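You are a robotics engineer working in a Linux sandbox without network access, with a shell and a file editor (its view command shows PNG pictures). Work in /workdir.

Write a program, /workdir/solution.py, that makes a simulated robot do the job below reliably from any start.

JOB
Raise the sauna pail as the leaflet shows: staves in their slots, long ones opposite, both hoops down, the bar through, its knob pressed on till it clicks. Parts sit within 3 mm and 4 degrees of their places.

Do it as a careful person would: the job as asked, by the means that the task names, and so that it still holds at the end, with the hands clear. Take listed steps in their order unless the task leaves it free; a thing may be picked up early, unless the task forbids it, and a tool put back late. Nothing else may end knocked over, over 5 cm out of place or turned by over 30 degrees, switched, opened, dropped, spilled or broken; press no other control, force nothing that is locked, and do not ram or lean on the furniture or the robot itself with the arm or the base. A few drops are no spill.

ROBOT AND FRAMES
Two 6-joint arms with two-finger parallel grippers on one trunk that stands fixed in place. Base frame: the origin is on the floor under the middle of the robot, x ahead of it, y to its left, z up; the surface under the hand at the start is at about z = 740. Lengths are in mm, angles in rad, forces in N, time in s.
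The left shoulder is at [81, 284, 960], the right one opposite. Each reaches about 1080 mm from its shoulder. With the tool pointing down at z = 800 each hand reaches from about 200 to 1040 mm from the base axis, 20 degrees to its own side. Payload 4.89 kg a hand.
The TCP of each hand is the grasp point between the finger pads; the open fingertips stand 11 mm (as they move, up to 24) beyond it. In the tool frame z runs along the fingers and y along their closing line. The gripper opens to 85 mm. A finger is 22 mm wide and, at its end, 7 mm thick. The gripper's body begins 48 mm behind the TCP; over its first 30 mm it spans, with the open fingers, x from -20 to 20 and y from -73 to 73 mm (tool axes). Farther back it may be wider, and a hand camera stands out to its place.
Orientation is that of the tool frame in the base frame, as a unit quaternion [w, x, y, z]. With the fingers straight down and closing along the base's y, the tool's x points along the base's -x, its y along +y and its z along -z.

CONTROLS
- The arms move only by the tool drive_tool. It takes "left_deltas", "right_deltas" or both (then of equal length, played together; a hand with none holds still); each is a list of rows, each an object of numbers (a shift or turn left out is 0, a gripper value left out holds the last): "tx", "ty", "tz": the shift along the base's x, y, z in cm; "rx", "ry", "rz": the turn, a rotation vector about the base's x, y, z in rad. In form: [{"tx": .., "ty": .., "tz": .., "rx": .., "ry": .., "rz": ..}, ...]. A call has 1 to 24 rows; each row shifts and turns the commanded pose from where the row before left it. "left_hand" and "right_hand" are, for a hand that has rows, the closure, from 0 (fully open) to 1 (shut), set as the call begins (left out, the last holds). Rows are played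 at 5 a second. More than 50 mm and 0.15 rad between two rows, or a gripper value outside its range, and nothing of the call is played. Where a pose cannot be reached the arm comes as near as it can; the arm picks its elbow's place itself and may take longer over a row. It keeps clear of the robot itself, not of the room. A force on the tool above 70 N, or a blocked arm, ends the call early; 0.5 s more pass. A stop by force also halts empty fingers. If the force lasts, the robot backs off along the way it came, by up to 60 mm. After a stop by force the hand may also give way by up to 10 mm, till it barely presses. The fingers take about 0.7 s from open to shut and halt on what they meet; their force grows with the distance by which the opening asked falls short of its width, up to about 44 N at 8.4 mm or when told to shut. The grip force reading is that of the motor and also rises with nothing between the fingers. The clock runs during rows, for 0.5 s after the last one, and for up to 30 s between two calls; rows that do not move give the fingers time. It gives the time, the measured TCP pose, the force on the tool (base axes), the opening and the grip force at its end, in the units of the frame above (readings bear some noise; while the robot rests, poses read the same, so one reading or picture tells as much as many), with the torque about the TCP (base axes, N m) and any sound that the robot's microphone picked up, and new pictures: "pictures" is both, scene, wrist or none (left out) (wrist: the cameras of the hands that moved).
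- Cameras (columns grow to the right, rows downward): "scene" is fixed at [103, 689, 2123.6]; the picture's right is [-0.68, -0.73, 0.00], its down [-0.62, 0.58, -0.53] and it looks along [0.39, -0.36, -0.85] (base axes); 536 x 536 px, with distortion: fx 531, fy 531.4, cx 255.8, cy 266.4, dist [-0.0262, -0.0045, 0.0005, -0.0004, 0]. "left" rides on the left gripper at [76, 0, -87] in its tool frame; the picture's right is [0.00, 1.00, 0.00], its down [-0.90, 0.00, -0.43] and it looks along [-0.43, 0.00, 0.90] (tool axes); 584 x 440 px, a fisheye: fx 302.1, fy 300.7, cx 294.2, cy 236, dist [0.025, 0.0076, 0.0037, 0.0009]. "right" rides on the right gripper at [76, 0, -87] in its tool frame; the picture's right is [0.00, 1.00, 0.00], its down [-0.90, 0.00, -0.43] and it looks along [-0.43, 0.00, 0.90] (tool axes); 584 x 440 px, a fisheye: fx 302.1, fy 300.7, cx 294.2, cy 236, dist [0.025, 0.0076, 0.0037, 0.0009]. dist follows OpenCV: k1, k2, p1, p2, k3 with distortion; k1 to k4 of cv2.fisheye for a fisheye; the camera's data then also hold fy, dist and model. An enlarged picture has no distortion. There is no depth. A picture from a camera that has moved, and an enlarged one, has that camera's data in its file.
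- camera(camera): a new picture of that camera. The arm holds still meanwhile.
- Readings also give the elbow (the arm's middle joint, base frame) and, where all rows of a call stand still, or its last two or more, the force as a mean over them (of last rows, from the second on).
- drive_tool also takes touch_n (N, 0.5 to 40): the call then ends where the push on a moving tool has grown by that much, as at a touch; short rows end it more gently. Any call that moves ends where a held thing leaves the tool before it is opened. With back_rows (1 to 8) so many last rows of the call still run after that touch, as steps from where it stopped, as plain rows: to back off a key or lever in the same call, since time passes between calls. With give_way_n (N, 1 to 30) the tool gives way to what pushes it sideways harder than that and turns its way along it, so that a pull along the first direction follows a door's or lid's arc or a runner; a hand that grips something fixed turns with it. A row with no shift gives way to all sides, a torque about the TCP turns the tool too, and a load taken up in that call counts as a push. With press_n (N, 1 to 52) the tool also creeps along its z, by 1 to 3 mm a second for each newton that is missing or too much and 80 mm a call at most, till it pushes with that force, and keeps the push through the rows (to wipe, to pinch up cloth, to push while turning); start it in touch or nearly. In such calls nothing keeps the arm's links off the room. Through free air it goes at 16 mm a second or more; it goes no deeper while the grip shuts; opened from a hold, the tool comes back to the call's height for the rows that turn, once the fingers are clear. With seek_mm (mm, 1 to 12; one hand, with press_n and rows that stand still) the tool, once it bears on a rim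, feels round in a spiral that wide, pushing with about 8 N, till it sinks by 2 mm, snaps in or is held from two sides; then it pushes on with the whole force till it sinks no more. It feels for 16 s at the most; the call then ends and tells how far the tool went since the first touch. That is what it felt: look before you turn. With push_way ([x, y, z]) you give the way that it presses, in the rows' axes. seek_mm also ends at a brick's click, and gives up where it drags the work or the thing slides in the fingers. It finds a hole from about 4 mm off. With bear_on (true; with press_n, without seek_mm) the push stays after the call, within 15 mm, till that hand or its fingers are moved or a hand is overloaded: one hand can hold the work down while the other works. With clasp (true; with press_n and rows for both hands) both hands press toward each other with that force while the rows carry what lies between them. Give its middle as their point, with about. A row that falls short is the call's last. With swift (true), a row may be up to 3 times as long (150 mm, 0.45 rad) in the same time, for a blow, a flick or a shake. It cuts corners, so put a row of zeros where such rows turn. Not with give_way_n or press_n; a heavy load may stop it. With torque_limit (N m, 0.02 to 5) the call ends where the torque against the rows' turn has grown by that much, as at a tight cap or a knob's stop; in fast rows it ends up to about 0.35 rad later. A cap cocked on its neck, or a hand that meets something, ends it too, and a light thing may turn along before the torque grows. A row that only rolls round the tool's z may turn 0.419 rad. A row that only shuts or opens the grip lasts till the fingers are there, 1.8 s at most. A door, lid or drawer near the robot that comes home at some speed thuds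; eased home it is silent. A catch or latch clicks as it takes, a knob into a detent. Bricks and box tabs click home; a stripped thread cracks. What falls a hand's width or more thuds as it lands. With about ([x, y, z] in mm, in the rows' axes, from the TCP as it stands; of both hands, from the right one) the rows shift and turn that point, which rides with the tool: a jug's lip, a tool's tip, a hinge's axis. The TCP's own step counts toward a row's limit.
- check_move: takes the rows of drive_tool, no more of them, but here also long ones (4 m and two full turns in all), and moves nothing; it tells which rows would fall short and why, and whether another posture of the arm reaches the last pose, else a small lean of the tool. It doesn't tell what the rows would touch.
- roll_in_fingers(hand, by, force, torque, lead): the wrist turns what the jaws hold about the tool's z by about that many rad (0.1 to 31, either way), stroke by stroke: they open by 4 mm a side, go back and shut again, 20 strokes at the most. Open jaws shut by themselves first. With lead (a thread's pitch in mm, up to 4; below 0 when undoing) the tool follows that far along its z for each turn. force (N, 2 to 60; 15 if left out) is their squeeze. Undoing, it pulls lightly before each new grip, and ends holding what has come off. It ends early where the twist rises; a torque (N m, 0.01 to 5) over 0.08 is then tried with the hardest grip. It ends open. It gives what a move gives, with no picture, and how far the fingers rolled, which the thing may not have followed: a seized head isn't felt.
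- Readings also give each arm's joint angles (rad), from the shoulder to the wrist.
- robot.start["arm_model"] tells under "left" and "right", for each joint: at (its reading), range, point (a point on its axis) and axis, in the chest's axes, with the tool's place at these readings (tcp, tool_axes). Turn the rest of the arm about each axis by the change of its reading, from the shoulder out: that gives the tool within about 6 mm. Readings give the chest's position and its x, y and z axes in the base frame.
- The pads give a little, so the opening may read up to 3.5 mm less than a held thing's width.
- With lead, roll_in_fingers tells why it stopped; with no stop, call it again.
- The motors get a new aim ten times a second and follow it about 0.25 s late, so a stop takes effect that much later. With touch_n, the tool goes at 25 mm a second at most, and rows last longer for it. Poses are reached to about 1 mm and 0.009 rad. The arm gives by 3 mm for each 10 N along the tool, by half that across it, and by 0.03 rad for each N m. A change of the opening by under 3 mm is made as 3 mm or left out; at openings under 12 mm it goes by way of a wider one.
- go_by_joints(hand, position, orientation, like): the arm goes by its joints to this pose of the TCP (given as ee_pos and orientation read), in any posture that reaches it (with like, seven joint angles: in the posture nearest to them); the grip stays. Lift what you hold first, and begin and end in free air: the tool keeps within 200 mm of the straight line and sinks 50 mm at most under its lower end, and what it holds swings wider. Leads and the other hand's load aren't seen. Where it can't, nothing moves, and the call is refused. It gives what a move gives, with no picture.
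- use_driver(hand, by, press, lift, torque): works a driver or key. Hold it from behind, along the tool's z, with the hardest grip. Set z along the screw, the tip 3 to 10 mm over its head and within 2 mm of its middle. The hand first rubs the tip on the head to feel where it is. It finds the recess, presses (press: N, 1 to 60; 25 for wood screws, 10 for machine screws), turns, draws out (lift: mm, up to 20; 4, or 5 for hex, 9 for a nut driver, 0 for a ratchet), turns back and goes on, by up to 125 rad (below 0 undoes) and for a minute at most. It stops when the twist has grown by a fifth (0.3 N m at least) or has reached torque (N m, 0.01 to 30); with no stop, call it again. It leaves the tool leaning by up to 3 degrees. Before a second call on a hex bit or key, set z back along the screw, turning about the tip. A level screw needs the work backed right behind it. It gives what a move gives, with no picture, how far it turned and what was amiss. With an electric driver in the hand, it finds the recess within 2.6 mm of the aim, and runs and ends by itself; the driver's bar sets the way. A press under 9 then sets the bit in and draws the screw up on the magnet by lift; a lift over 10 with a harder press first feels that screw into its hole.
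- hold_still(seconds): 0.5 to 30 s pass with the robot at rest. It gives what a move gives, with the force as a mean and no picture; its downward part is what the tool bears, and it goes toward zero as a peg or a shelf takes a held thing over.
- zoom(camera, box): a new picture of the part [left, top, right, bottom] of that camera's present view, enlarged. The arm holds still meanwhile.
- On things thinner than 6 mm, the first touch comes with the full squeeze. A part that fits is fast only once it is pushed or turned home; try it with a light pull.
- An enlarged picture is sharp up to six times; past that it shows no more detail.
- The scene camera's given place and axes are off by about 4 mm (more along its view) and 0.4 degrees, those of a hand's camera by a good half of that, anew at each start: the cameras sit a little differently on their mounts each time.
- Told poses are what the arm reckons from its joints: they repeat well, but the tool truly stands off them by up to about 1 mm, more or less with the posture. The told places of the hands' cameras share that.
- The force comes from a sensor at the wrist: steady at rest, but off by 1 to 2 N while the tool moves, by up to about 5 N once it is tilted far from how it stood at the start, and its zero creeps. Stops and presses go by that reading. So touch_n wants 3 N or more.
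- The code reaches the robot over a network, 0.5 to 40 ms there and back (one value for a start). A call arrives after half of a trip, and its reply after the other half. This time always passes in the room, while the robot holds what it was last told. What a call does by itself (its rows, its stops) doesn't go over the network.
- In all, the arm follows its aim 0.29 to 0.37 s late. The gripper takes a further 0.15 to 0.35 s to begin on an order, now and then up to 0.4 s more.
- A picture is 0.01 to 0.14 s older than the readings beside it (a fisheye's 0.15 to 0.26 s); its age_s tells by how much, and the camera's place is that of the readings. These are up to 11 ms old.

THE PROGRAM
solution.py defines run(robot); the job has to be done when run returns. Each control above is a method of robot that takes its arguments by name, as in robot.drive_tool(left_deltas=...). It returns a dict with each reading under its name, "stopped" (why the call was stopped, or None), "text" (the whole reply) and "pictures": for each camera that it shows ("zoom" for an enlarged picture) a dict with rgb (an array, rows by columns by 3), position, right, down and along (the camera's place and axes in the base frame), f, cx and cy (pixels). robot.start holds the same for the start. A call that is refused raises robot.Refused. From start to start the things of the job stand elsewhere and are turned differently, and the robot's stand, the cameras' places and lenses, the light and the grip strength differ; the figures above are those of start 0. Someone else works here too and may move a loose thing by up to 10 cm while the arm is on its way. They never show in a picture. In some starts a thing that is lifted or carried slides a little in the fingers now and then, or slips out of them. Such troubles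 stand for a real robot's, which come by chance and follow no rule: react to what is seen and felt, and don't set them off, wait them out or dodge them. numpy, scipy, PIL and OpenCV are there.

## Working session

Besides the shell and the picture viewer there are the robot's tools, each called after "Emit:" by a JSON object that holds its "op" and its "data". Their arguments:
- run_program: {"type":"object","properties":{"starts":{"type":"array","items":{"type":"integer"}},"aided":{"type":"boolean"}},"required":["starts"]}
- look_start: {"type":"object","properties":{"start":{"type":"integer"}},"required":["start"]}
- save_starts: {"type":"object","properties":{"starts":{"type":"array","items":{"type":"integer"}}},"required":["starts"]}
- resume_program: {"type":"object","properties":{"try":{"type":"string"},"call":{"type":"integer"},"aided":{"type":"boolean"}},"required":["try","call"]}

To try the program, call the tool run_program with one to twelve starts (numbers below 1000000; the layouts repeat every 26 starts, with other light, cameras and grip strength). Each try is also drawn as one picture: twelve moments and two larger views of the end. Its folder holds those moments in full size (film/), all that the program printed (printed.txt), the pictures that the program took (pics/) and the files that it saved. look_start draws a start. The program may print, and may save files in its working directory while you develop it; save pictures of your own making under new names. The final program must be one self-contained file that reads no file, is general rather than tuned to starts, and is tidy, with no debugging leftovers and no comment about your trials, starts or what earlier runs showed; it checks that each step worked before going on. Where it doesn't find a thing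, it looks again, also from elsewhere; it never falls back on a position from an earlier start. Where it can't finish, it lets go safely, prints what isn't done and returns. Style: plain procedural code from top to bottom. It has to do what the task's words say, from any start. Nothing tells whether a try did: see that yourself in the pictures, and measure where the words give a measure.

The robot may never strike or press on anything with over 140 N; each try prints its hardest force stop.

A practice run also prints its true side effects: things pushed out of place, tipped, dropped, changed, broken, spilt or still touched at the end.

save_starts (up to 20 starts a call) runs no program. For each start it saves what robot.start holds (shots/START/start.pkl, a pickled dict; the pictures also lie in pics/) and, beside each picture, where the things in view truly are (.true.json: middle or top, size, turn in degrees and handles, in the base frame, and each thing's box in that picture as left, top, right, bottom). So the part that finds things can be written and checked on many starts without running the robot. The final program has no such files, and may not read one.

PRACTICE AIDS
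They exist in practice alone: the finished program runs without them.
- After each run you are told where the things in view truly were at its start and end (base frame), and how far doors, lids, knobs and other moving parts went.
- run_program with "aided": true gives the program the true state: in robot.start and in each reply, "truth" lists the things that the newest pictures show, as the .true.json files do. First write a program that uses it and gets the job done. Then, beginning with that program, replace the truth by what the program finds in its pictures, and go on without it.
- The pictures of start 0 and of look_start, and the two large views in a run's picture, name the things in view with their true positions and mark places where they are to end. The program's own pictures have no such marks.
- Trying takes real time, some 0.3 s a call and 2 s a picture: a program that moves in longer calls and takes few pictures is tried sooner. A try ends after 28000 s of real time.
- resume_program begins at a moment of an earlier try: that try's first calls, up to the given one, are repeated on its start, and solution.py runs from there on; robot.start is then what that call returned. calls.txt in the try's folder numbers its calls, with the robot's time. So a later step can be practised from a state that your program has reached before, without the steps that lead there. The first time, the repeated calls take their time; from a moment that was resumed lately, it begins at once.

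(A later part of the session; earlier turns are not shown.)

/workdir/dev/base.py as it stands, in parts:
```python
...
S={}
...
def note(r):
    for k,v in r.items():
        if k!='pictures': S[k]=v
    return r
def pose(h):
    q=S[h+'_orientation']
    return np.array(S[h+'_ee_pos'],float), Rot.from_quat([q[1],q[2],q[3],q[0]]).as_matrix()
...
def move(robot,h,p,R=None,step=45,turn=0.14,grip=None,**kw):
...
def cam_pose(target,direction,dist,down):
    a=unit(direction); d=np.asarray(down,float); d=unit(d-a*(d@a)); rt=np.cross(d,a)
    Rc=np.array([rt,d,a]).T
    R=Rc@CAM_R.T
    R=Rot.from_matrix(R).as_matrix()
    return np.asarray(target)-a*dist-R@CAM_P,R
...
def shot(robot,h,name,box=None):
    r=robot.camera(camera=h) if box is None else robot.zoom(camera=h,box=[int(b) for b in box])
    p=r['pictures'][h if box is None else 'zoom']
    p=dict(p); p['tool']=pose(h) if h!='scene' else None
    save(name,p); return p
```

Emit:
{"op": "run_program", "data": {"starts": [0], "aided": true}}

```text
start 0: the program crashed; ended at 3 s after 3 calls; force stops 0; side effects: none; picture: runs/004_start0/film.png
truly, at the start (base frame, mm): long stave middle [666.0, -106.0, 767.0], turned 95.0 degrees; short stave middle [739.0, -305.0, 747.0], turned 9.0 degrees; short stave middle [793.0, -315.0, 769.0], turned -155.0 degrees; short stave middle [921.0, 165.0, 747.0], turned 151.0 degrees; short stave middle [661.0, -398.0, 747.0], turned -125.0 degrees; short stave middle [831.0, 104.0, 771.0], turned -12.0 degrees; short stave middle [636.0, -27.0, 747.0], turned -96.0 degrees; short stave middle [929.0, -325.0, 747.0], turned 110.0 degrees; long stave middle [897.0, 234.0, 747.0], turned 19.0 degrees; short stave middle [944.0, 627.0, 747.0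], turned -36.0 degrees; short stave middle [995.0, 343.0, 747.0], turned 173.0 degrees; short stave middle [954.0, 480.0, 747.0], turned -56.0 degrees; short stave middle [703.0, 475.0, 747.0], turned 15.0 degrees; short stave middle [903.0, 615.0, 747.0], turned -134.0 degrees; short stave middle [666.0, 539.0, 747.0], turned -108.0 degrees; short stave middle [895.0, 33.0, 747.0], turned -43.0 degrees
truly, at the end (base frame, mm): long stave middle [666.0, -106.0, 767.0], turned 95.0 degrees; short stave middle [739.0, -305.0, 747.0], turned 9.0 degrees; short stave middle [793.0, -315.0, 769.0], turned -155.0 degrees; short stave middle [921.0, 165.0, 747.0], turned 151.0 degrees; short stave middle [661.0, -398.0, 747.0], turned -125.0 degrees; short stave middle [831.0, 104.0, 771.0], turned -12.0 degrees; short stave middle [636.0, -27.0, 747.0], turned -96.0 degrees; short stave middle [929.0, -325.0, 747.0], turned 110.0 degrees; long stave middle [897.0, 234.0, 747.0], turned 19.0 degrees; short stave middle [944.0, 627.0, 747.0], turned -36.0 degrees; short stave middle [995.0, 343.0, 747.0], turned 173.0 degrees; short stave middle [954.0, 480.0, 747.0], turned -56.0 degrees; short stave middle [703.0, 475.0, 747.0], turned 15.0 degrees; short stave middle [903.0, 615.0, 747.0], turned -134.0 degrees; short stave middle [666.0, 539.0, 747.0], turned -108.0 degrees; short stave middle [895.0, 33.0, 747.0], turned -43.0 degrees
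base [801.18  90.   928.77] [791.  108.6 933.4] [ 0.    0.03 -0.  ] 2.0649688243865967
clock: 2.6
left_ee_pos: [791.0, 108.6, 933.4]
left_orientation: [-0.205, -0.002, 0.979, -0.001]
left_ft_force: [0.2, 0.2, 0.0]
left_moment: [-0.01, 0.04, 0.02]
left_width: 85.2
left_grip_force: 0.1
left_joint angles: [0.206, 1.241, 0.0, 0.08, 0.918, 1.485, 0.194]
left_elbow: [452.2, 330.9, 1097.9]
left hand out of reach, approached as far as the arm can: row 8 (row 8: joint 3 at its end (1 is at the shoulder); short by 22.0 mm and 0.035 rad)
right_ee_pos: [651.9, -207.8, 1016.6]
right_orientation: [0.0, 0.001, 1.0, 0.0]
right_ft_force: [0.2, 0.7, -0.2]
right_moment: [-0.09, 0.05, 0.01]
right_width: 85.2
right_grip_force: 0.0
right_joint angles: [0.129, 0.326, 0.0, 1.513, 1.838, 1.571, 0.131]
right_elbow: [194.1, -395.9, 1362.9]
left joints allow a turn about the tool's z of: [3.142, -2.793]
chest position: [0.1, 0.1, 959.9]
chest axes: [[1.0, -0.0001, 0.0], [0.0001, 1.0, 0.0], [0.0, 0.0, 1.0]]
Traceback (most recent call last):
  File "solution.py", line 54, in run
    look('left','base2',[770,90,760],[0.7,0,-0.7],300,[1,0,-1],[(170,110,420,360)])
    ~~~~^^^^^^^^^^^^^^^^^^^^^^^^^^^^^^^^^^^^^^^^^^^^^^^^^^^^^^^^^^^^^^^^^^^^^^^^^^^
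  File "solution.py", line 46, in look
    p,R=cam_pose(t,d,dist,down)
        ~~~~~~~~^^^^^^^^^^^^^^^
  File "solution.py", line 33, in cam_pose
    R=Rot.from_matrix(R).as_matrix()
      ~~~~~~~~~~~~~~~^^^
  File "scipy/spatial/transform/_rotation.pyx", line 1143, in scipy.spatial.transform._rotation.Rotation.from_matrix
ValueError: Non-positive determinant (left-handed or null coordinate frame) in rotation matrix 0: [[ 0.33  0.    0.94]
 [ 0.    0.    0.  ]
 [-0.33  0.   -0.94]].
```

```bash
cd /workdir; cat > dev/e1.py <<'EOF'
def run(robot):
    note(robot.start)
    t0=time.time()
    def look(h,name,t,d,dist,down,boxes=()):
        p,R=cam_pose(t,d,dist,down)
        r=move(robot,h,p,R)
        print(name,p,pose(h)[0],Rot.from_matrix(R@pose(h)[1].T).as_rotvec(),time.time()-t0,S[h+'_joint angles'])
        shot(robot,h,name)
        for i,b in enumerate(boxes): shot(robot,h,name+'_z%d'%i,b)
        return r
    r=look('left','base',[770,90,760],[0.25,0,-1],270,[1,0,0],[(170,110,420,360),(230,120,360,220)])
    look('left','base2',[770,90,760],[0.7,0,-0.7],300,[1,0,0],[(170,110,420,360)])
    look('left','bar',[590,110,760],[0,0,-1],260,[1,0,0],[(140,100,450,340),(150,170,290,290),(300,170,440,290)])
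    look('left','bar2',[590,110,760],[0.7,0,-0.7],280,[1,0,0],[(140,100,450,340)])
    look('left','st',[690,505,750],[0,0,-1],240,[1,0,0],[(170,110,420,360)])
    look('left','st2',[690,505,750],[0.7,0,-0.7],260,[1,0,0],[(170,110,420,360)])
    look('left','hoop',[630,340,750],[0.6,0,-0.8],300,[1,0,0],[(150,100,440,360)])
    look('right','long',[666,-106,760],[0,0,-1],260,[1,0,0],[(160,100,430,370)])
    look('right','long2',[666,-106,760],[0.2,0.7,-0.7],280,[0,1,0],[(150,110,440,360)])
    look('right','knob',[690,-320,750],[0,0,-1],240,[1,0,0],[(230,170,360,300)])
    look('right','knob2',[690,-320,750],[0.7,0,-0.7],240,[1,0,0],[(230,170,360,300)])
EOF
cat dev/base.py dev/e1.py > solution.py
```

```text
(no output)
```

Emit:
{"op": "run_program", "data": {"starts": [0]}}

```text
start 0: the program ran to its end; ended at 27 s after 36 calls; force stops 0; side effects: none; picture: runs/005_start0/film.png
truly, at the start (base frame, mm): long stave middle [666.0, -106.0, 767.0], turned 95.0 degrees; short stave middle [739.0, -305.0, 747.0], turned 9.0 degrees; short stave middle [793.0, -315.0, 769.0], turned -155.0 degrees; short stave middle [921.0, 165.0, 747.0], turned 151.0 degrees; short stave middle [661.0, -398.0, 747.0], turned -125.0 degrees; short stave middle [831.0, 104.0, 771.0], turned -12.0 degrees; short stave middle [636.0, -27.0, 747.0], turned -96.0 degrees; short stave middle [929.0, -325.0, 747.0], turned 110.0 degrees; long stave middle [897.0, 234.0, 747.0], turned 19.0 degrees; short stave middle [944.0, 627.0, 747.0], turned -36.0 degrees; short stave middle [995.0, 343.0, 747.0], turned 173.0 degrees; short stave middle [954.0, 480.0, 747.0], turned -56.0 degrees; short stave middle [703.0, 475.0, 747.0], turned 15.0 degrees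; short stave middle [903.0, 615.0, 747.0], turned -134.0 degrees; short stave middle [666.0, 539.0, 747.0], turned -108.0 degrees; short stave middle [895.0, 33.0, 747.0], turned -43.0 degrees
truly, at the end (base frame, mm): long stave middle [666.0, -106.0, 767.0], turned 95.0 degrees; short stave middle [739.0, -305.0, 747.0], turned 9.0 degrees; short stave middle [793.0, -315.0, 769.0], turned -155.0 degrees; short stave middle [921.0, 165.0, 747.0], turned 151.0 degrees; short stave middle [661.0, -398.0, 747.0], turned -125.0 degrees; short stave middle [831.0, 104.0, 771.0], turned -12.0 degrees; short stave middle [636.0, -27.0, 747.0], turned -96.0 degrees; short stave middle [929.0, -325.0, 747.0], turned 110.0 degrees; long stave middle [897.0, 234.0, 747.0], turned 19.0 degrees; short stave middle [944.0, 627.0, 747.0], turned -36.0 degrees; short stave middle [995.0, 343.0, 747.0], turned 173.0 degrees; short stave middle [954.0, 480.0, 747.0], turned -56.0 degrees; short stave middle [703.0, 475.0, 747.0], turned 15.0 degrees; short stave middle [903.0, 615.0, 747.0], turned -134.0 degrees; short stave middle [666.0, 539.0, 747.0], turned -108.0 degrees; short stave middle [895.0, 33.0, 747.0], turned -43.0 degrees
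base [761.74  90.   921.59] [761.2  90.4 921.6] [-0.01  0.    0.  ] 1.9162304401397705 [0.251, 0.86, 0.0, 0.862, 1.529, 1.525, 0.246]
base2 [658.57  90.   915.52] [658.6  90.4 916. ] [0.01 0.   0.  ] 5.736586332321167 [0.344, 0.452, 0.0, 1.747, 2.524, 1.677, 0.325]
bar [621.18 110.   908.77] [621.7 109.9 908.6] [ 0. -0. -0.] 8.837708234786987 [0.251, 0.66, 0.0, 1.241, 1.468, 1.461, 0.229]
bar2 [492.71 110.   901.38] [492.7 109.7 902.1] [-0. -0. -0.] 13.564794778823853 [0.433, 0.187, 0.0, 2.171, 2.665, 1.712, 0.412]
st [721.18 505.   878.77] [721.5 505.1 878.5] [0. 0. 0.] 17.54140043258667 [-0.286, 0.771, 0.0, 1.127, 1.47, 1.689, -0.26]
st2 [606.85 505.   877.24] [606.6 504.9 877.4] [-0.  0. -0.] 20.502357244491577 [-0.466, 0.244, 0.0, 2.187, 2.74, 1.422, -0.442]
hoop [541.68 340.   919.72] [541.  339.3 919.5] [ 0.    0.01 -0.01] 23.65977382659912 [-0.124, 0.04, 0.0, 2.217, 2.461, 1.546, -0.115]
long [ 697.18 -106.    908.77] [ 697.4 -106.5  908.8] [ 0. -0.  0.] 27.03195881843567 [0.232, 0.845, 0.0, 0.913, 1.325, 1.471, 0.211]
long2 [ 626.64 -200.5   897.75] [ 625.7 -199.7  897.4] [-0.  0.  0.] 32.43092370033264 [0.019, 0.311, 0.0, 2.037, 2.632, 1.255, -1.55]
knob [ 721.18 -320.    878.77] [ 720.6 -319.9  878.8] [-0.  0. -0.] 36.980879068374634 [-0.045, 0.773, 0.0, 1.119, 1.45, 1.59, -0.045]
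knob2 [ 621.  -320.   863.1] [ 620.4 -320.   863.3] [0.   0.   0.01] 40.104931116104126 [-0.07, 0.316, 0.0, 2.15, 2.808, 1.552, -0.059]
```

```bash
cd /workdir; cat > dev/mont.py <<'EOF'
import sys, cv2, numpy as np
def mont(fs,out='/workdir/tmp/a.png',cols=2,scale=1.0):
    ims=[cv2.imread(f) if isinstance(f,str) else f for f in fs]
    h=max(i.shape[0] for i in ims); w=max(i.shape[1] for i in ims)
    rows=(len(ims)+cols-1)//cols
    M=np.zeros((rows*h,cols*w,3),np.uint8)
    for k,i in enumerate(ims):
        M[k//cols*h:k//cols*h+i.shape[0],k%cols*w:k%cols*w+i.shape[1]]=i
    if scale!=1: M=cv2.resize(M,None,fx=scale,fy=scale,interpolation=cv2.INTER_AREA if scale<1 else cv2.INTER_CUBIC)
    cv2.imwrite(out,M)
if __name__=='__main__':
    mont(sys.argv[4:],sys.argv[1],int(sys.argv[2]),float(sys.argv[3]))
EOF
cd runs/005_start0; python3 ../../dev/mont.py /workdir/tmp/a.png 2 1.2 base.png base_z0.png base_z1.png base2_z0.png;  python3 ../../dev/mont.py /workdir/tmp/b.png 2 1.2 bar_z0.png bar_z1.png bar_z2.png bar2_z0.png; python3 ../../dev/mont.py /workdir/tmp/c.png 2 1.2 st_z0.png st2_z0.png long_z0.png long2_z0.png; python3 ../../dev/mont.py /workdir/tmp/d.png 2 1.2 hoop_z0.png knob.png knob_z0.png knob2_z0.png
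```

```text
(no output)
```

View /workdir/tmp/a.png

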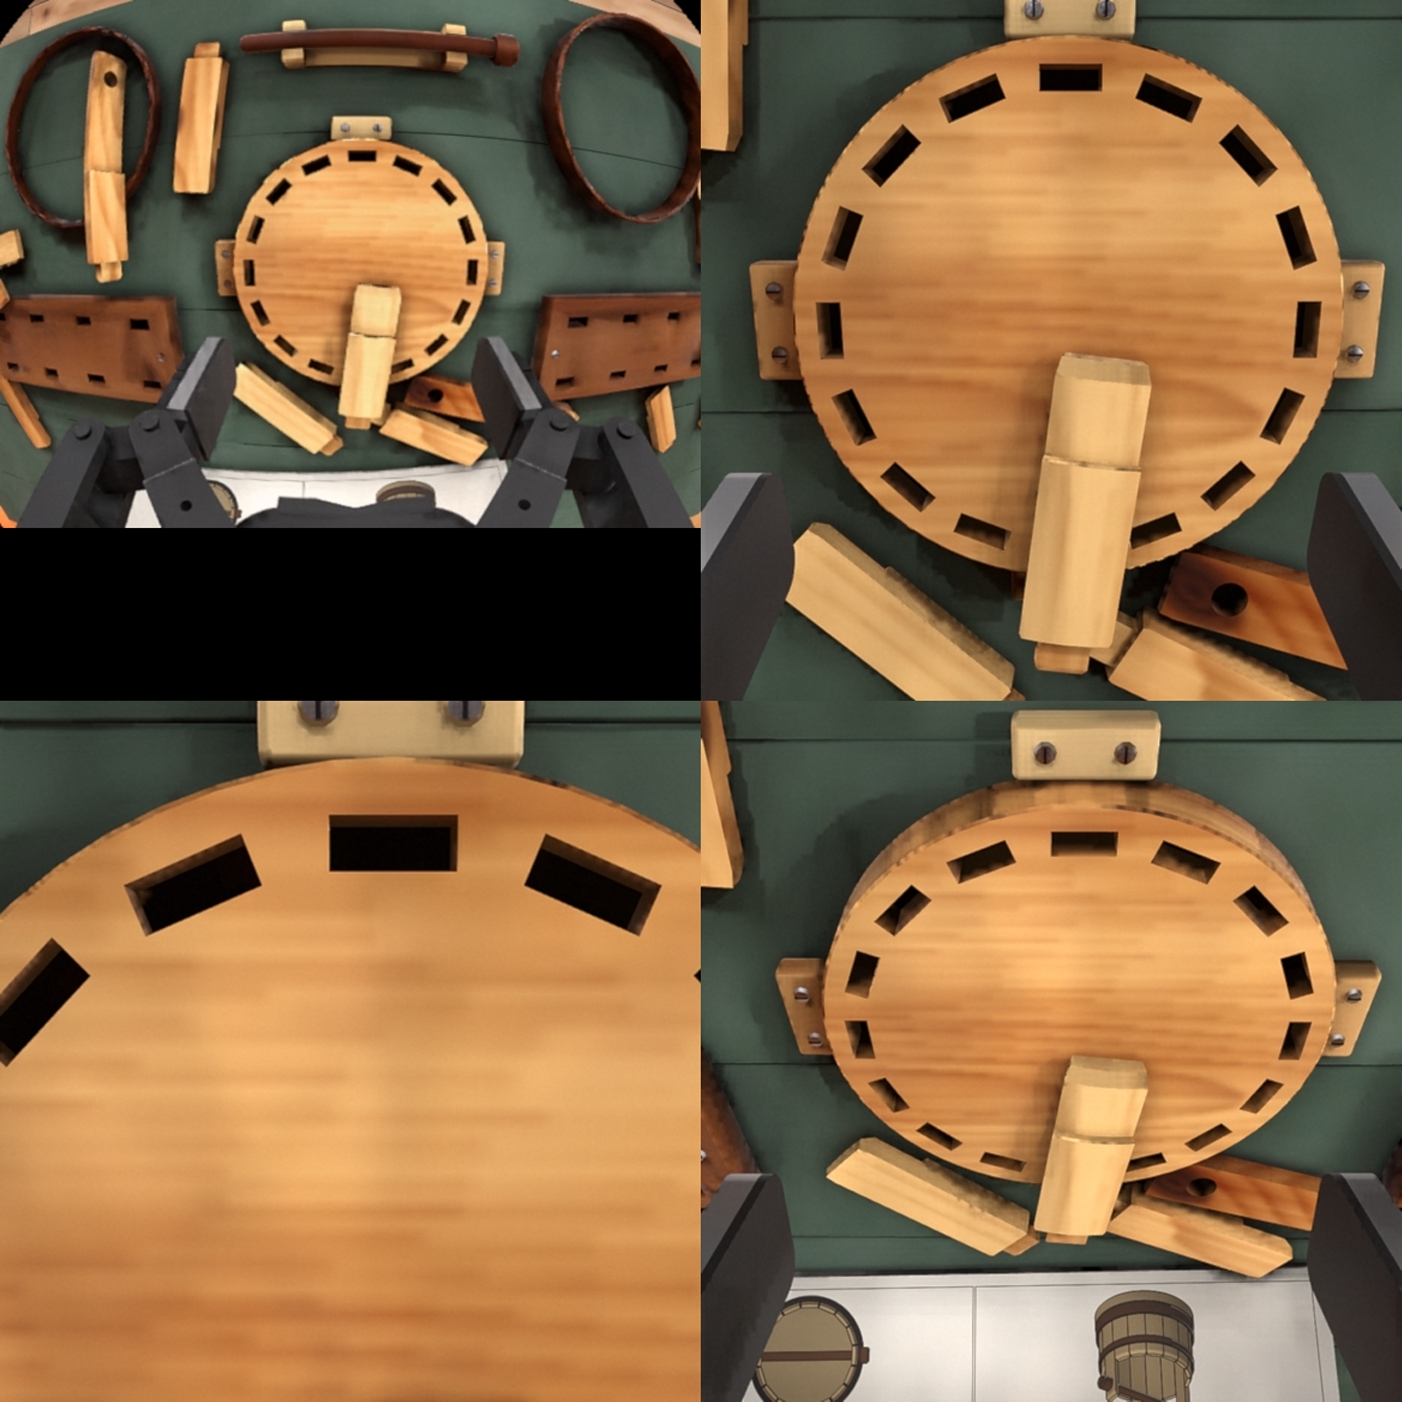

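View /workdir/tmp/b.png

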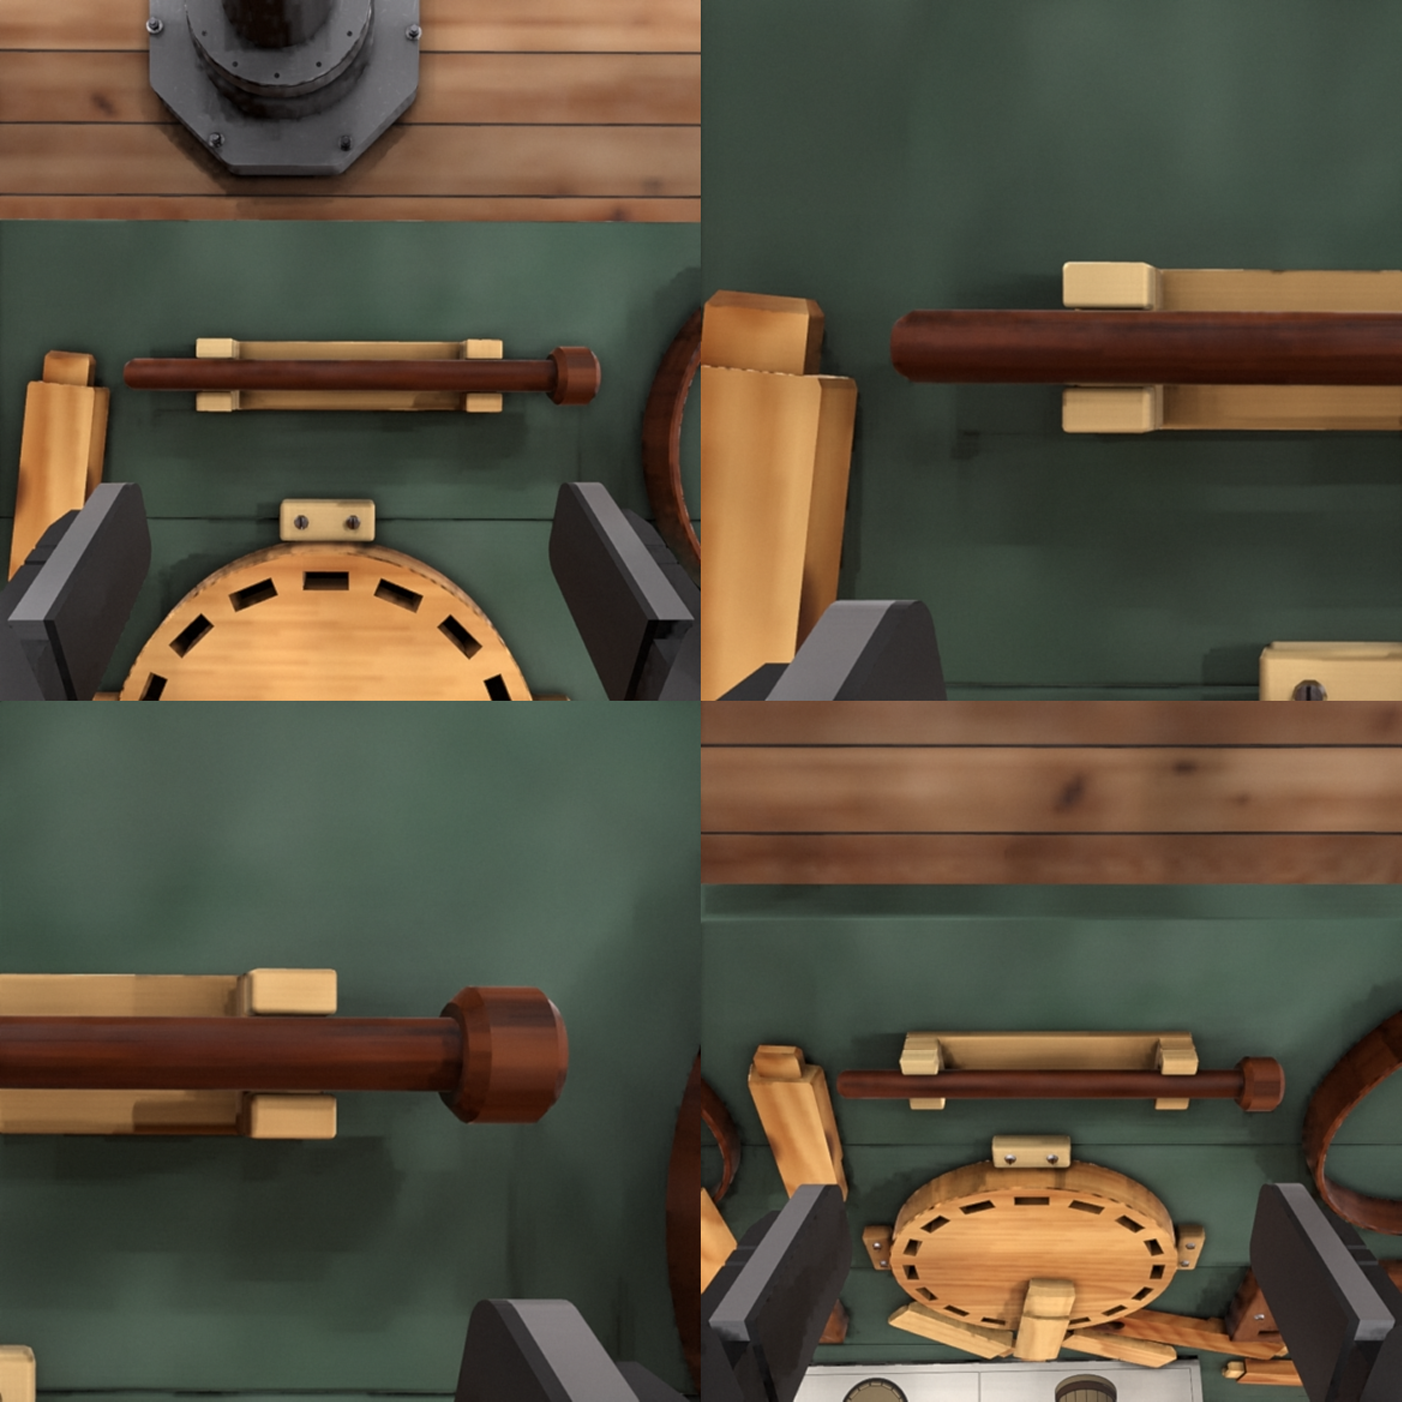

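View /workdir/tmp/c.png

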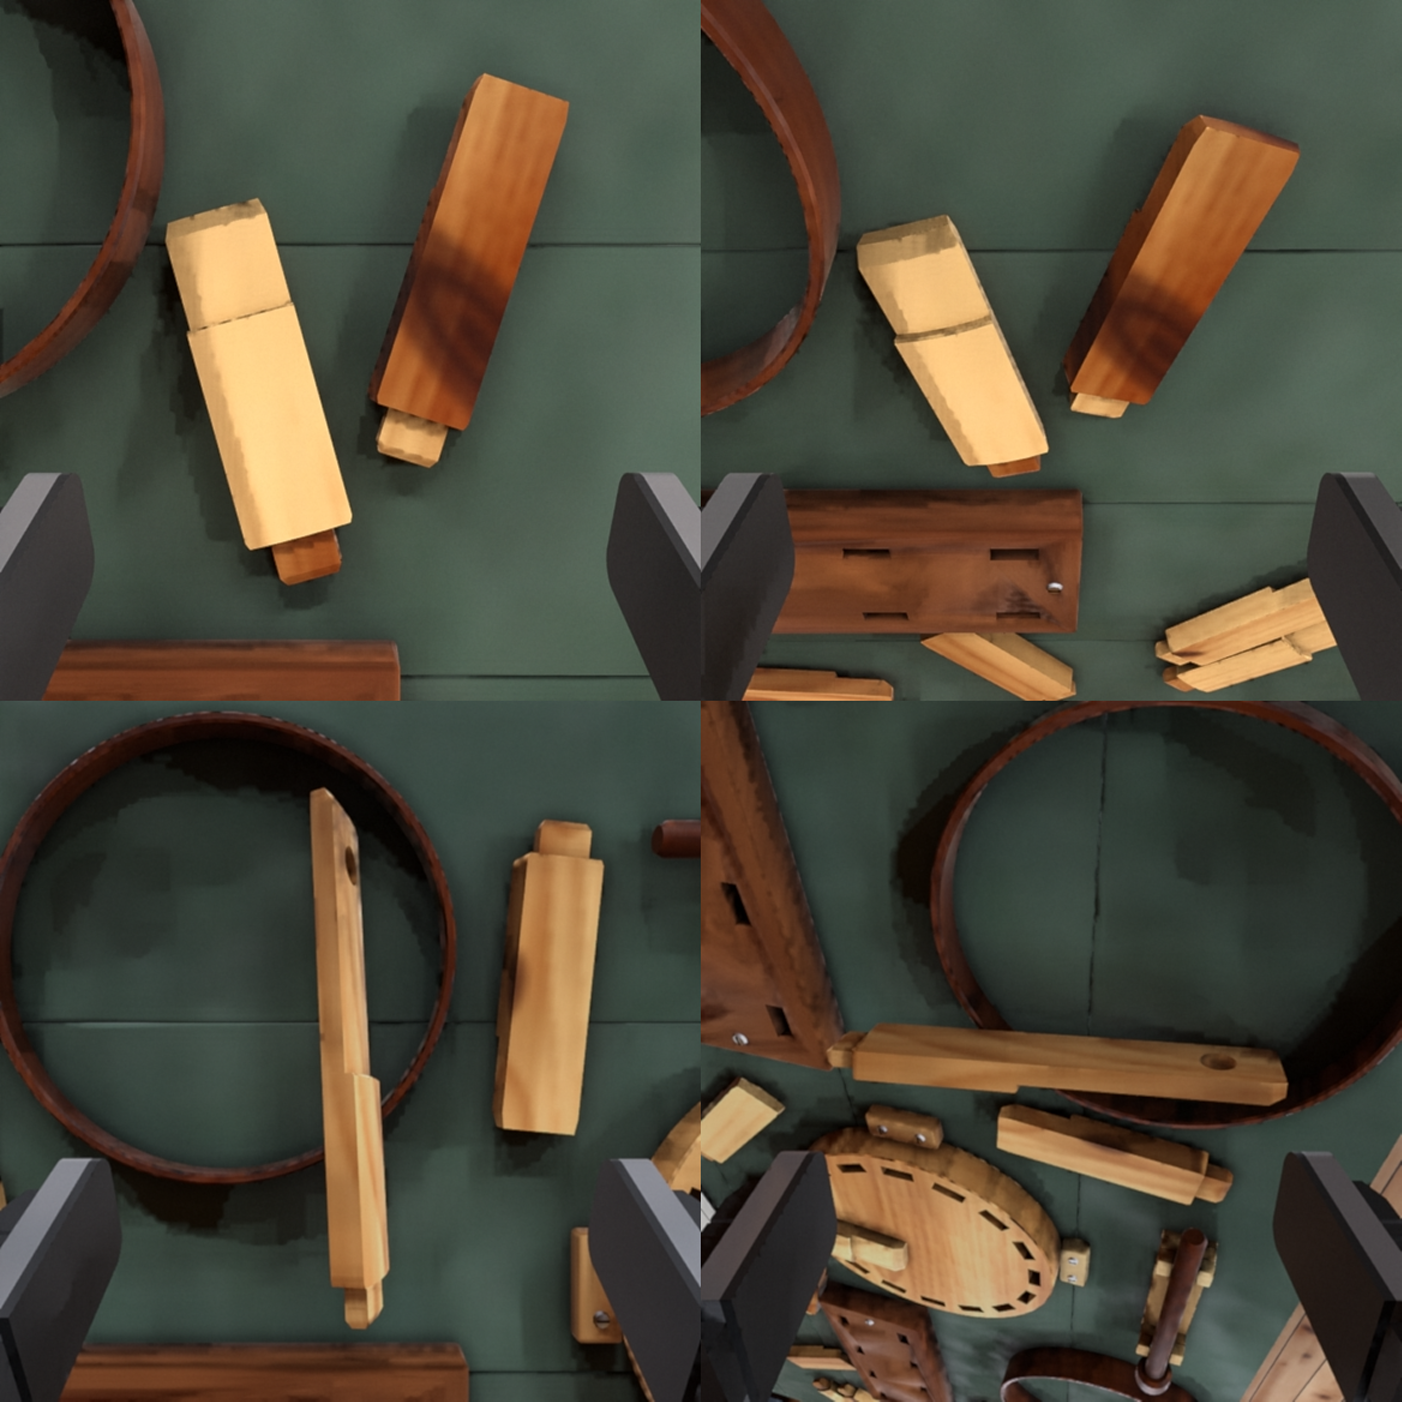

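View /workdir/tmp/d.png

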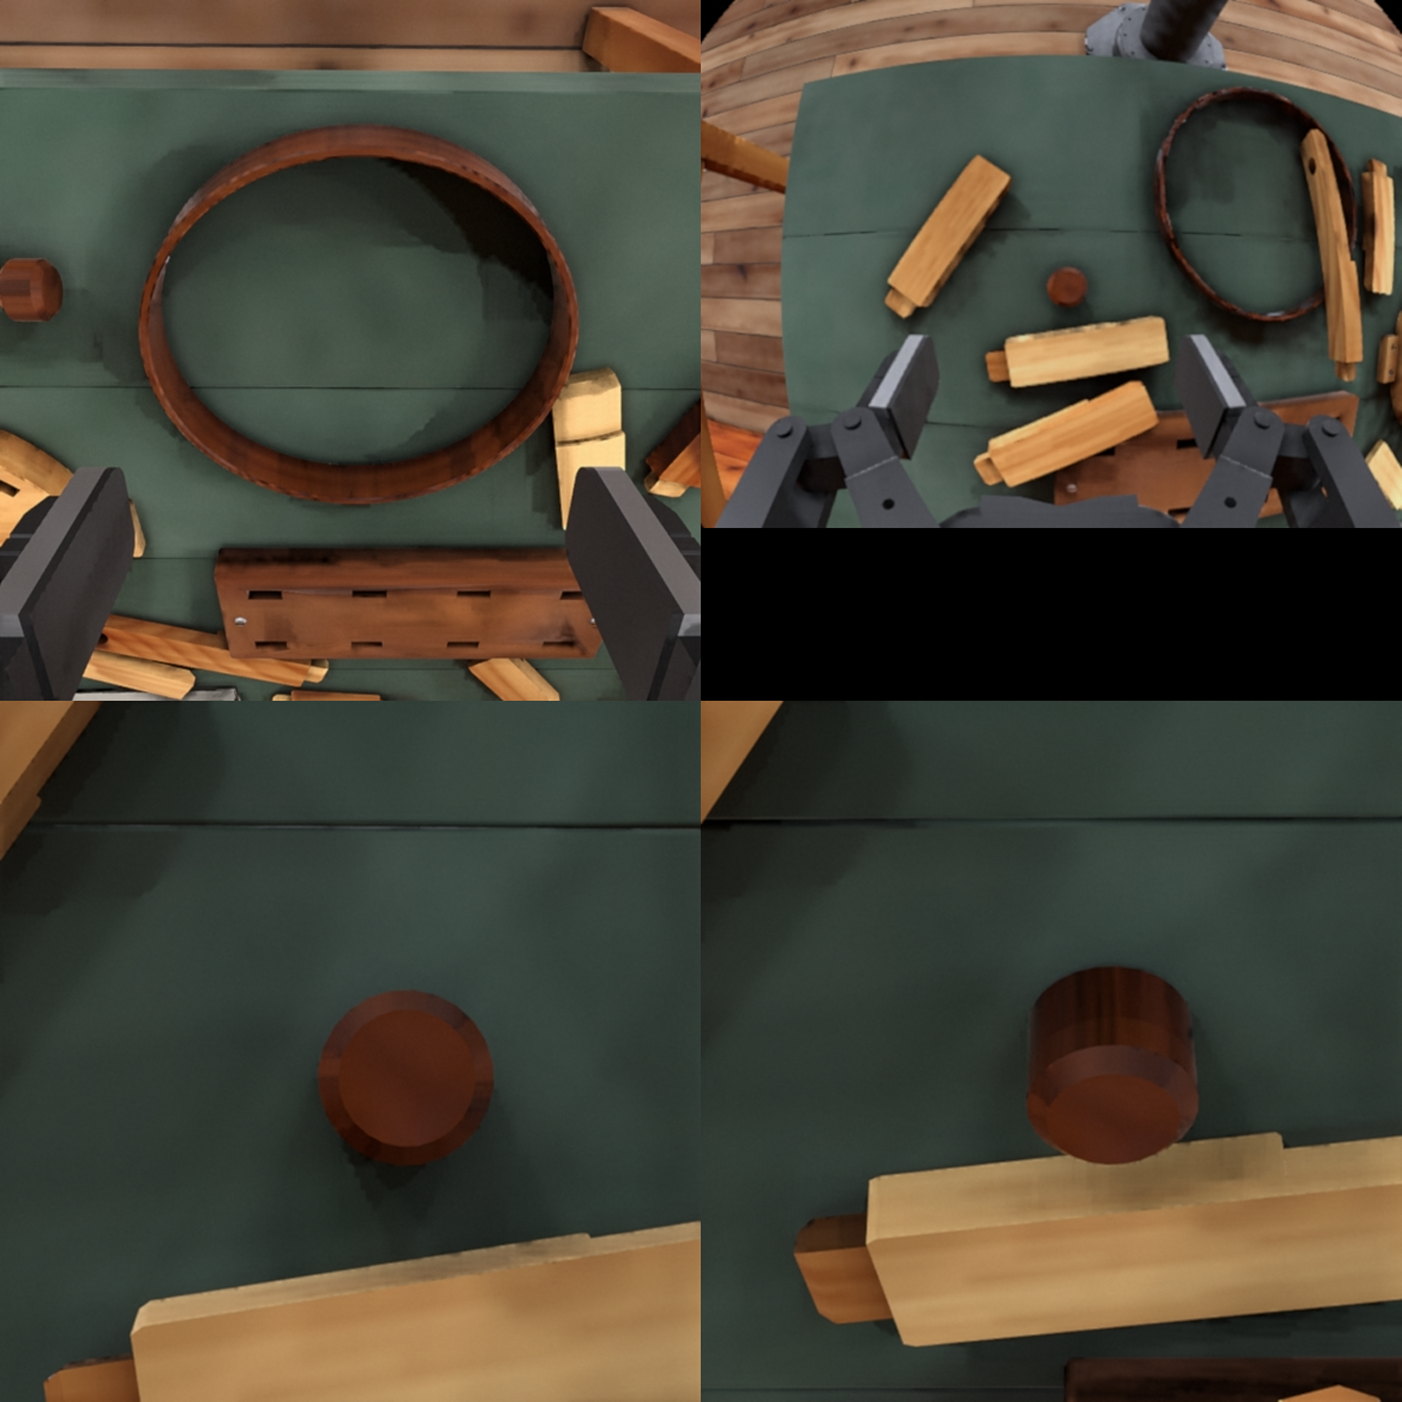

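```bash
cd /workdir; cat > dev/vis.py <<'EOF'
import numpy as np, cv2, pickle, json
def project(pic,P):
    d=np.asarray(P,float)-pic['position']
    x=d@pic['right']; y=d@pic['down']; z=d@pic['along']
    m=pic.get('model'); fy=pic.get('fy',pic['f'])
    if m=='fisheye':
        r=np.hypot(x,y)+1e-9; t=np.arctan2(r,z); k=pic['dist']; t2=t*t
        s=t*(1+t2*(k[0]+t2*(k[1]+t2*(k[2]+t2*k[3]))))/r
        return np.stack([pic['cx']+pic['f']*x*s,pic['cy']+fy*y*s],-1)
    z=np.maximum(z,1e-3); x=x/z; y=y/z
    if m=='radial':
        k=pic['dist']; r2=x*x+y*y; s=1+k[0]*r2+k[1]*r2*r2
        x,y=x*s+2*k[2]*x*y+k[3]*(r2+2*x*x), y*s+k[2]*(r2+2*y*y)+2*k[3]*x*y
    return np.stack([pic['cx']+pic['f']*x,pic['cy']+fy*y],-1)
def ortho(pic,x0,x1,y0,y1,z,res):
    X,Y=np.meshgrid(np.arange(x1,x0,-res),np.arange(y1,y0,-res),indexing='ij')
    uv=project(pic,np.stack([X,Y,np.full_like(X,z,dtype=float)],-1)).astype(np.float32)
    return cv2.remap(pic['rgb'],uv[...,0],uv[...,1],cv2.INTER_LINEAR)
EOF
python3 - <<'EOF'
import sys; sys.path.insert(0,'dev')
from vis import *; from mont import mont
ims=[]
for s in range(26):
    st=pickle.load(open(f'shots/{s}/start.pkl','rb'))
    im=ortho(st['pictures']['scene'],380,1250,-850,850,747,3.2)[:,:,::-1].copy()
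    cv2.putText(im,str(s),(5,20),0,0.7,(0,255,255),2)
    ims.append(im)
    T={}
    for c in ('scene','left','right'):
        for t in json.load(open(f'shots/{s}/pics/000_{c}.true.json'))['things']: T[tuple(t['centre'])]=t
    C=np.array(list(T)); 
    print(s,len(T),C.min(0),C.max(0),st['left_ee_pos'],st['right_ee_pos'],st['pictures']['scene']['position'],set(tuple(t['size']) for t in T.values()), sorted(t['tilt'] for t in T.values() if abs(t['tilt']-90)>2),st['pictures']['left']['rgb'].shape,st['pictures']['left']['f'])
mont(ims[:15],'tmp/a.png',3); mont(ims[15:],'tmp/b.png',3)
EOF
```

```text
0 16 [ 636. -398.  747.] [995. 627. 771.] [649.5, 374.1, 1011.5] [651.8, -208.1, 1016.6] [ 103.   689.  2123.6] {(14.0, 35.0, 193.0), (14.0, 35.0, 123.0)} [97] (440, 584, 3) 302.1
1 16 [ 528. -640.  747.] [1022.  415.  769.] [552.9, 280.8, 1054.2] [595.5, -292.6, 1107.2] [ 386.2 -937.3 1519. ] {(14.0, 35.0, 193.0), (14.0, 35.0, 123.0)} [72, 79] (440, 584, 3) 302.1
2 16 [ 524. -531.  747.] [960. 466. 808.] [541.9, 144.4, 1087.7] [558.5, -208.9, 999.8] [   37.  -1180.8  2160.6] {(14.0, 35.0, 193.0), (14.0, 35.0, 123.0)} [0, 77, 87] (440, 584, 3) 302.1
3 16 [ 570. -376.  747.] [969. 553. 762.] [608.8, 279.2, 1055.6] [539.5, -151.7, 1049.9] [ 399.6 -495.6 1744.6] {(14.0, 35.0, 193.0), (14.0, 35.0, 123.0)} [79, 98, 103] (440, 584, 3) 302.1
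4 16 [ 478. -452.  747.] [933. 349. 769.] [640.1, 247.1, 1088.4] [609.0, -302.7, 1021.4] [ 251.9  726.4 1488.5] {(14.0, 35.0, 193.0), (14.0, 35.0, 123.0)} [79, 84, 84] (440, 584, 3) 302.1
5 16 [ 503. -499.  747.] [990. 530. 769.] [575.1, 311.4, 1020.2] [595.6, -307.2, 1005.5] [  54.3 1224.2 2107.6] {(14.0, 35.0, 193.0), (14.0, 35.0, 123.0)} [69, 69, 85, 94] (440, 584, 3) 302.1
6 16 [ 554. -658.  747.] [954. 281. 769.] [678.1, 252.9, 1029.9] [509.3, -304.7, 1028.3] [ 413.8 -985.5 1545.8] {(14.0, 35.0, 193.0), (14.0, 35.0, 123.0)} [84] (440, 584, 3) 302.1
7 16 [ 566. -495.  747.] [884. 548. 776.] [649.3, 264.6, 1056.7] [696.4, -280.2, 1001.8] [ -55.8 1391.3 1877.6] {(14.0, 35.0, 193.0), (14.0, 35.0, 123.0)} [78, 96, 98, 100] (440, 584, 3) 302.1
8 16 [ 654. -566.  747.] [971. 386. 769.] [598.0, 317.5, 1070.9] [531.9, -176.9, 1006.1] [   66.3 -1080.1  2310.1] {(14.0, 35.0, 193.0), (14.0, 35.0, 123.0)} [81, 111] (440, 584, 3) 302.1
9 16 [ 671. -513.  747.] [1010.  482.  762.] [666.6, 342.8, 1021.8] [654.3, -289.4, 1072.7] [ 117.1 -913.1 2344.1] {(14.0, 35.0, 193.0), (14.0, 35.0, 123.0)} [85, 94, 102] (440, 584, 3) 302.1
10 16 [ 531. -540.  747.] [964. 526. 764.] [601.0, 260.7, 1074.8] [613.1, -313.1, 988.0] [ 438.2  132.2 1967.4] {(14.0, 35.0, 193.0), (14.0, 35.0, 123.0)} [69, 70, 84] (440, 584, 3) 302.1
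11 16 [ 604. -517.  747.] [1038.  484.  769.] [631.6, 323.9, 1072.3] [570.7, -293.4, 1040.9] [ -102.5 -1030.   2216.7] {(14.0, 35.0, 193.0), (14.0, 35.0, 123.0)} [99] (440, 584, 3) 302.1
12 16 [ 525. -647.  747.] [970. 407. 756.] [602.0, 201.9, 1078.6] [513.7, -303.1, 1036.1] [ 429.9 -834.3 1674.8] {(14.0, 35.0, 193.0), (14.0, 35.0, 123.0)} [79] (440, 584, 3) 302.1
13 16 [ 556. -469.  747.] [943. 558. 768.] [587.1, 368.5, 1075.6] [603.2, -133.0, 1019.3] [ 506.2   78.2 1962.7] {(14.0, 35.0, 193.0), (14.0, 35.0, 123.0)} [72, 82, 93] (440, 584, 3) 302.1
14 16 [ 616. -508.  747.] [952. 462. 801.] [537.9, 250.9, 1020.8] [532.8, -174.0, 1088.6] [   12.1 -1091.1  1612.8] {(14.0, 35.0, 193.0), (14.0, 35.0, 123.0)} [0, 79, 85, 107] (440, 584, 3) 302.1
15 16 [ 629. -574.  747.] [982. 450. 808.] [686.5, 295.3, 1057.7] [671.1, -396.2, 1063.3] [  36.  -975.8 2316.5] {(14.0, 35.0, 193.0), (14.0, 35.0, 123.0)} [0, 0, 78, 82, 97] (440, 584, 3) 302.1
16 16 [ 489. -508.  747.] [994. 512. 769.] [506.2, 241.0, 1097.6] [583.6, -203.4, 1073.7] [-154.8 1008.9 2164.5] {(14.0, 35.0, 193.0), (14.0, 35.0, 123.0)} [97] (440, 584, 3) 302.1
17 16 [ 505. -537.  747.] [962. 449. 756.] [529.0, 186.0, 1061.0] [695.8, -393.4, 1004.6] [ 102.5 -722.  2025.9] {(14.0, 35.0, 193.0), (14.0, 35.0, 123.0)} [85, 96] (440, 584, 3) 302.1
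18 16 [ 517. -433.  747.] [942. 549. 769.] [671.9, 317.7, 1023.2] [622.7, -202.9, 1043.7] [ 281.  -728.1 2043.6] {(14.0, 35.0, 193.0), (14.0, 35.0, 123.0)} [79] (440, 584, 3) 302.1
19 16 [ 615. -595.  747.] [932. 427. 764.] [617.5, 250.9, 1103.4] [583.9, -373.6, 1097.4] [  90.   662.8 1439.5] {(14.0, 35.0, 193.0), (14.0, 35.0, 123.0)} [69, 75, 95, 98] (440, 584, 3) 302.1
20 16 [ 555. -650.  747.] [997. 308. 756.] [571.1, 191.6, 1080.9] [585.1, -325.4, 1083.8] [ 360.4 -989.  1554.7] {(14.0, 35.0, 193.0), (14.0, 35.0, 123.0)} [79, 96] (440, 584, 3) 302.1
21 16 [ 539. -514.  747.] [964. 394. 769.] [616.7, 282.3, 1067.3] [679.9, -363.8, 1017.0] [ 493.6  878.3 1469.5] {(14.0, 35.0, 193.0), (14.0, 35.0, 123.0)} [85] (440, 584, 3) 302.1
22 16 [ 480. -615.  747.] [956. 395. 770.] [530.9, 179.8, 1104.1] [508.7, -234.5, 1045.6] [ 278.1 -866.9 2026.8] {(14.0, 35.0, 193.0), (14.0, 35.0, 123.0)} [77, 79, 95] (440, 584, 3) 302.1
23 16 [ 612. -636.  747.] [1080.  408.  762.] [538.5, 156.7, 1085.8] [633.3, -257.9, 1093.9] [ 409.6 -911.5 1569. ] {(14.0, 35.0, 193.0), (14.0, 35.0, 123.0)} [73, 77, 86, 95, 95] (440, 584, 3) 302.1
24 16 [ 553. -578.  747.] [993. 353. 757.] [602.6, 195.4, 1093.7] [605.3, -210.6, 1057.3] [ 454.6 -964.5 1600.2] {(14.0, 35.0, 193.0), (14.0, 35.0, 123.0)} [83] (440, 584, 3) 302.1
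25 16 [ 682. -646.  747.] [1027.  414.  801.] [544.7, 131.6, 994.4] [637.6, -314.1, 1078.3] [  -54.1 -1455.8  1820.7] {(14.0, 35.0, 193.0), (14.0, 35.0, 123.0)} [0, 77, 84, 100] (440, 584, 3) 302.1
```

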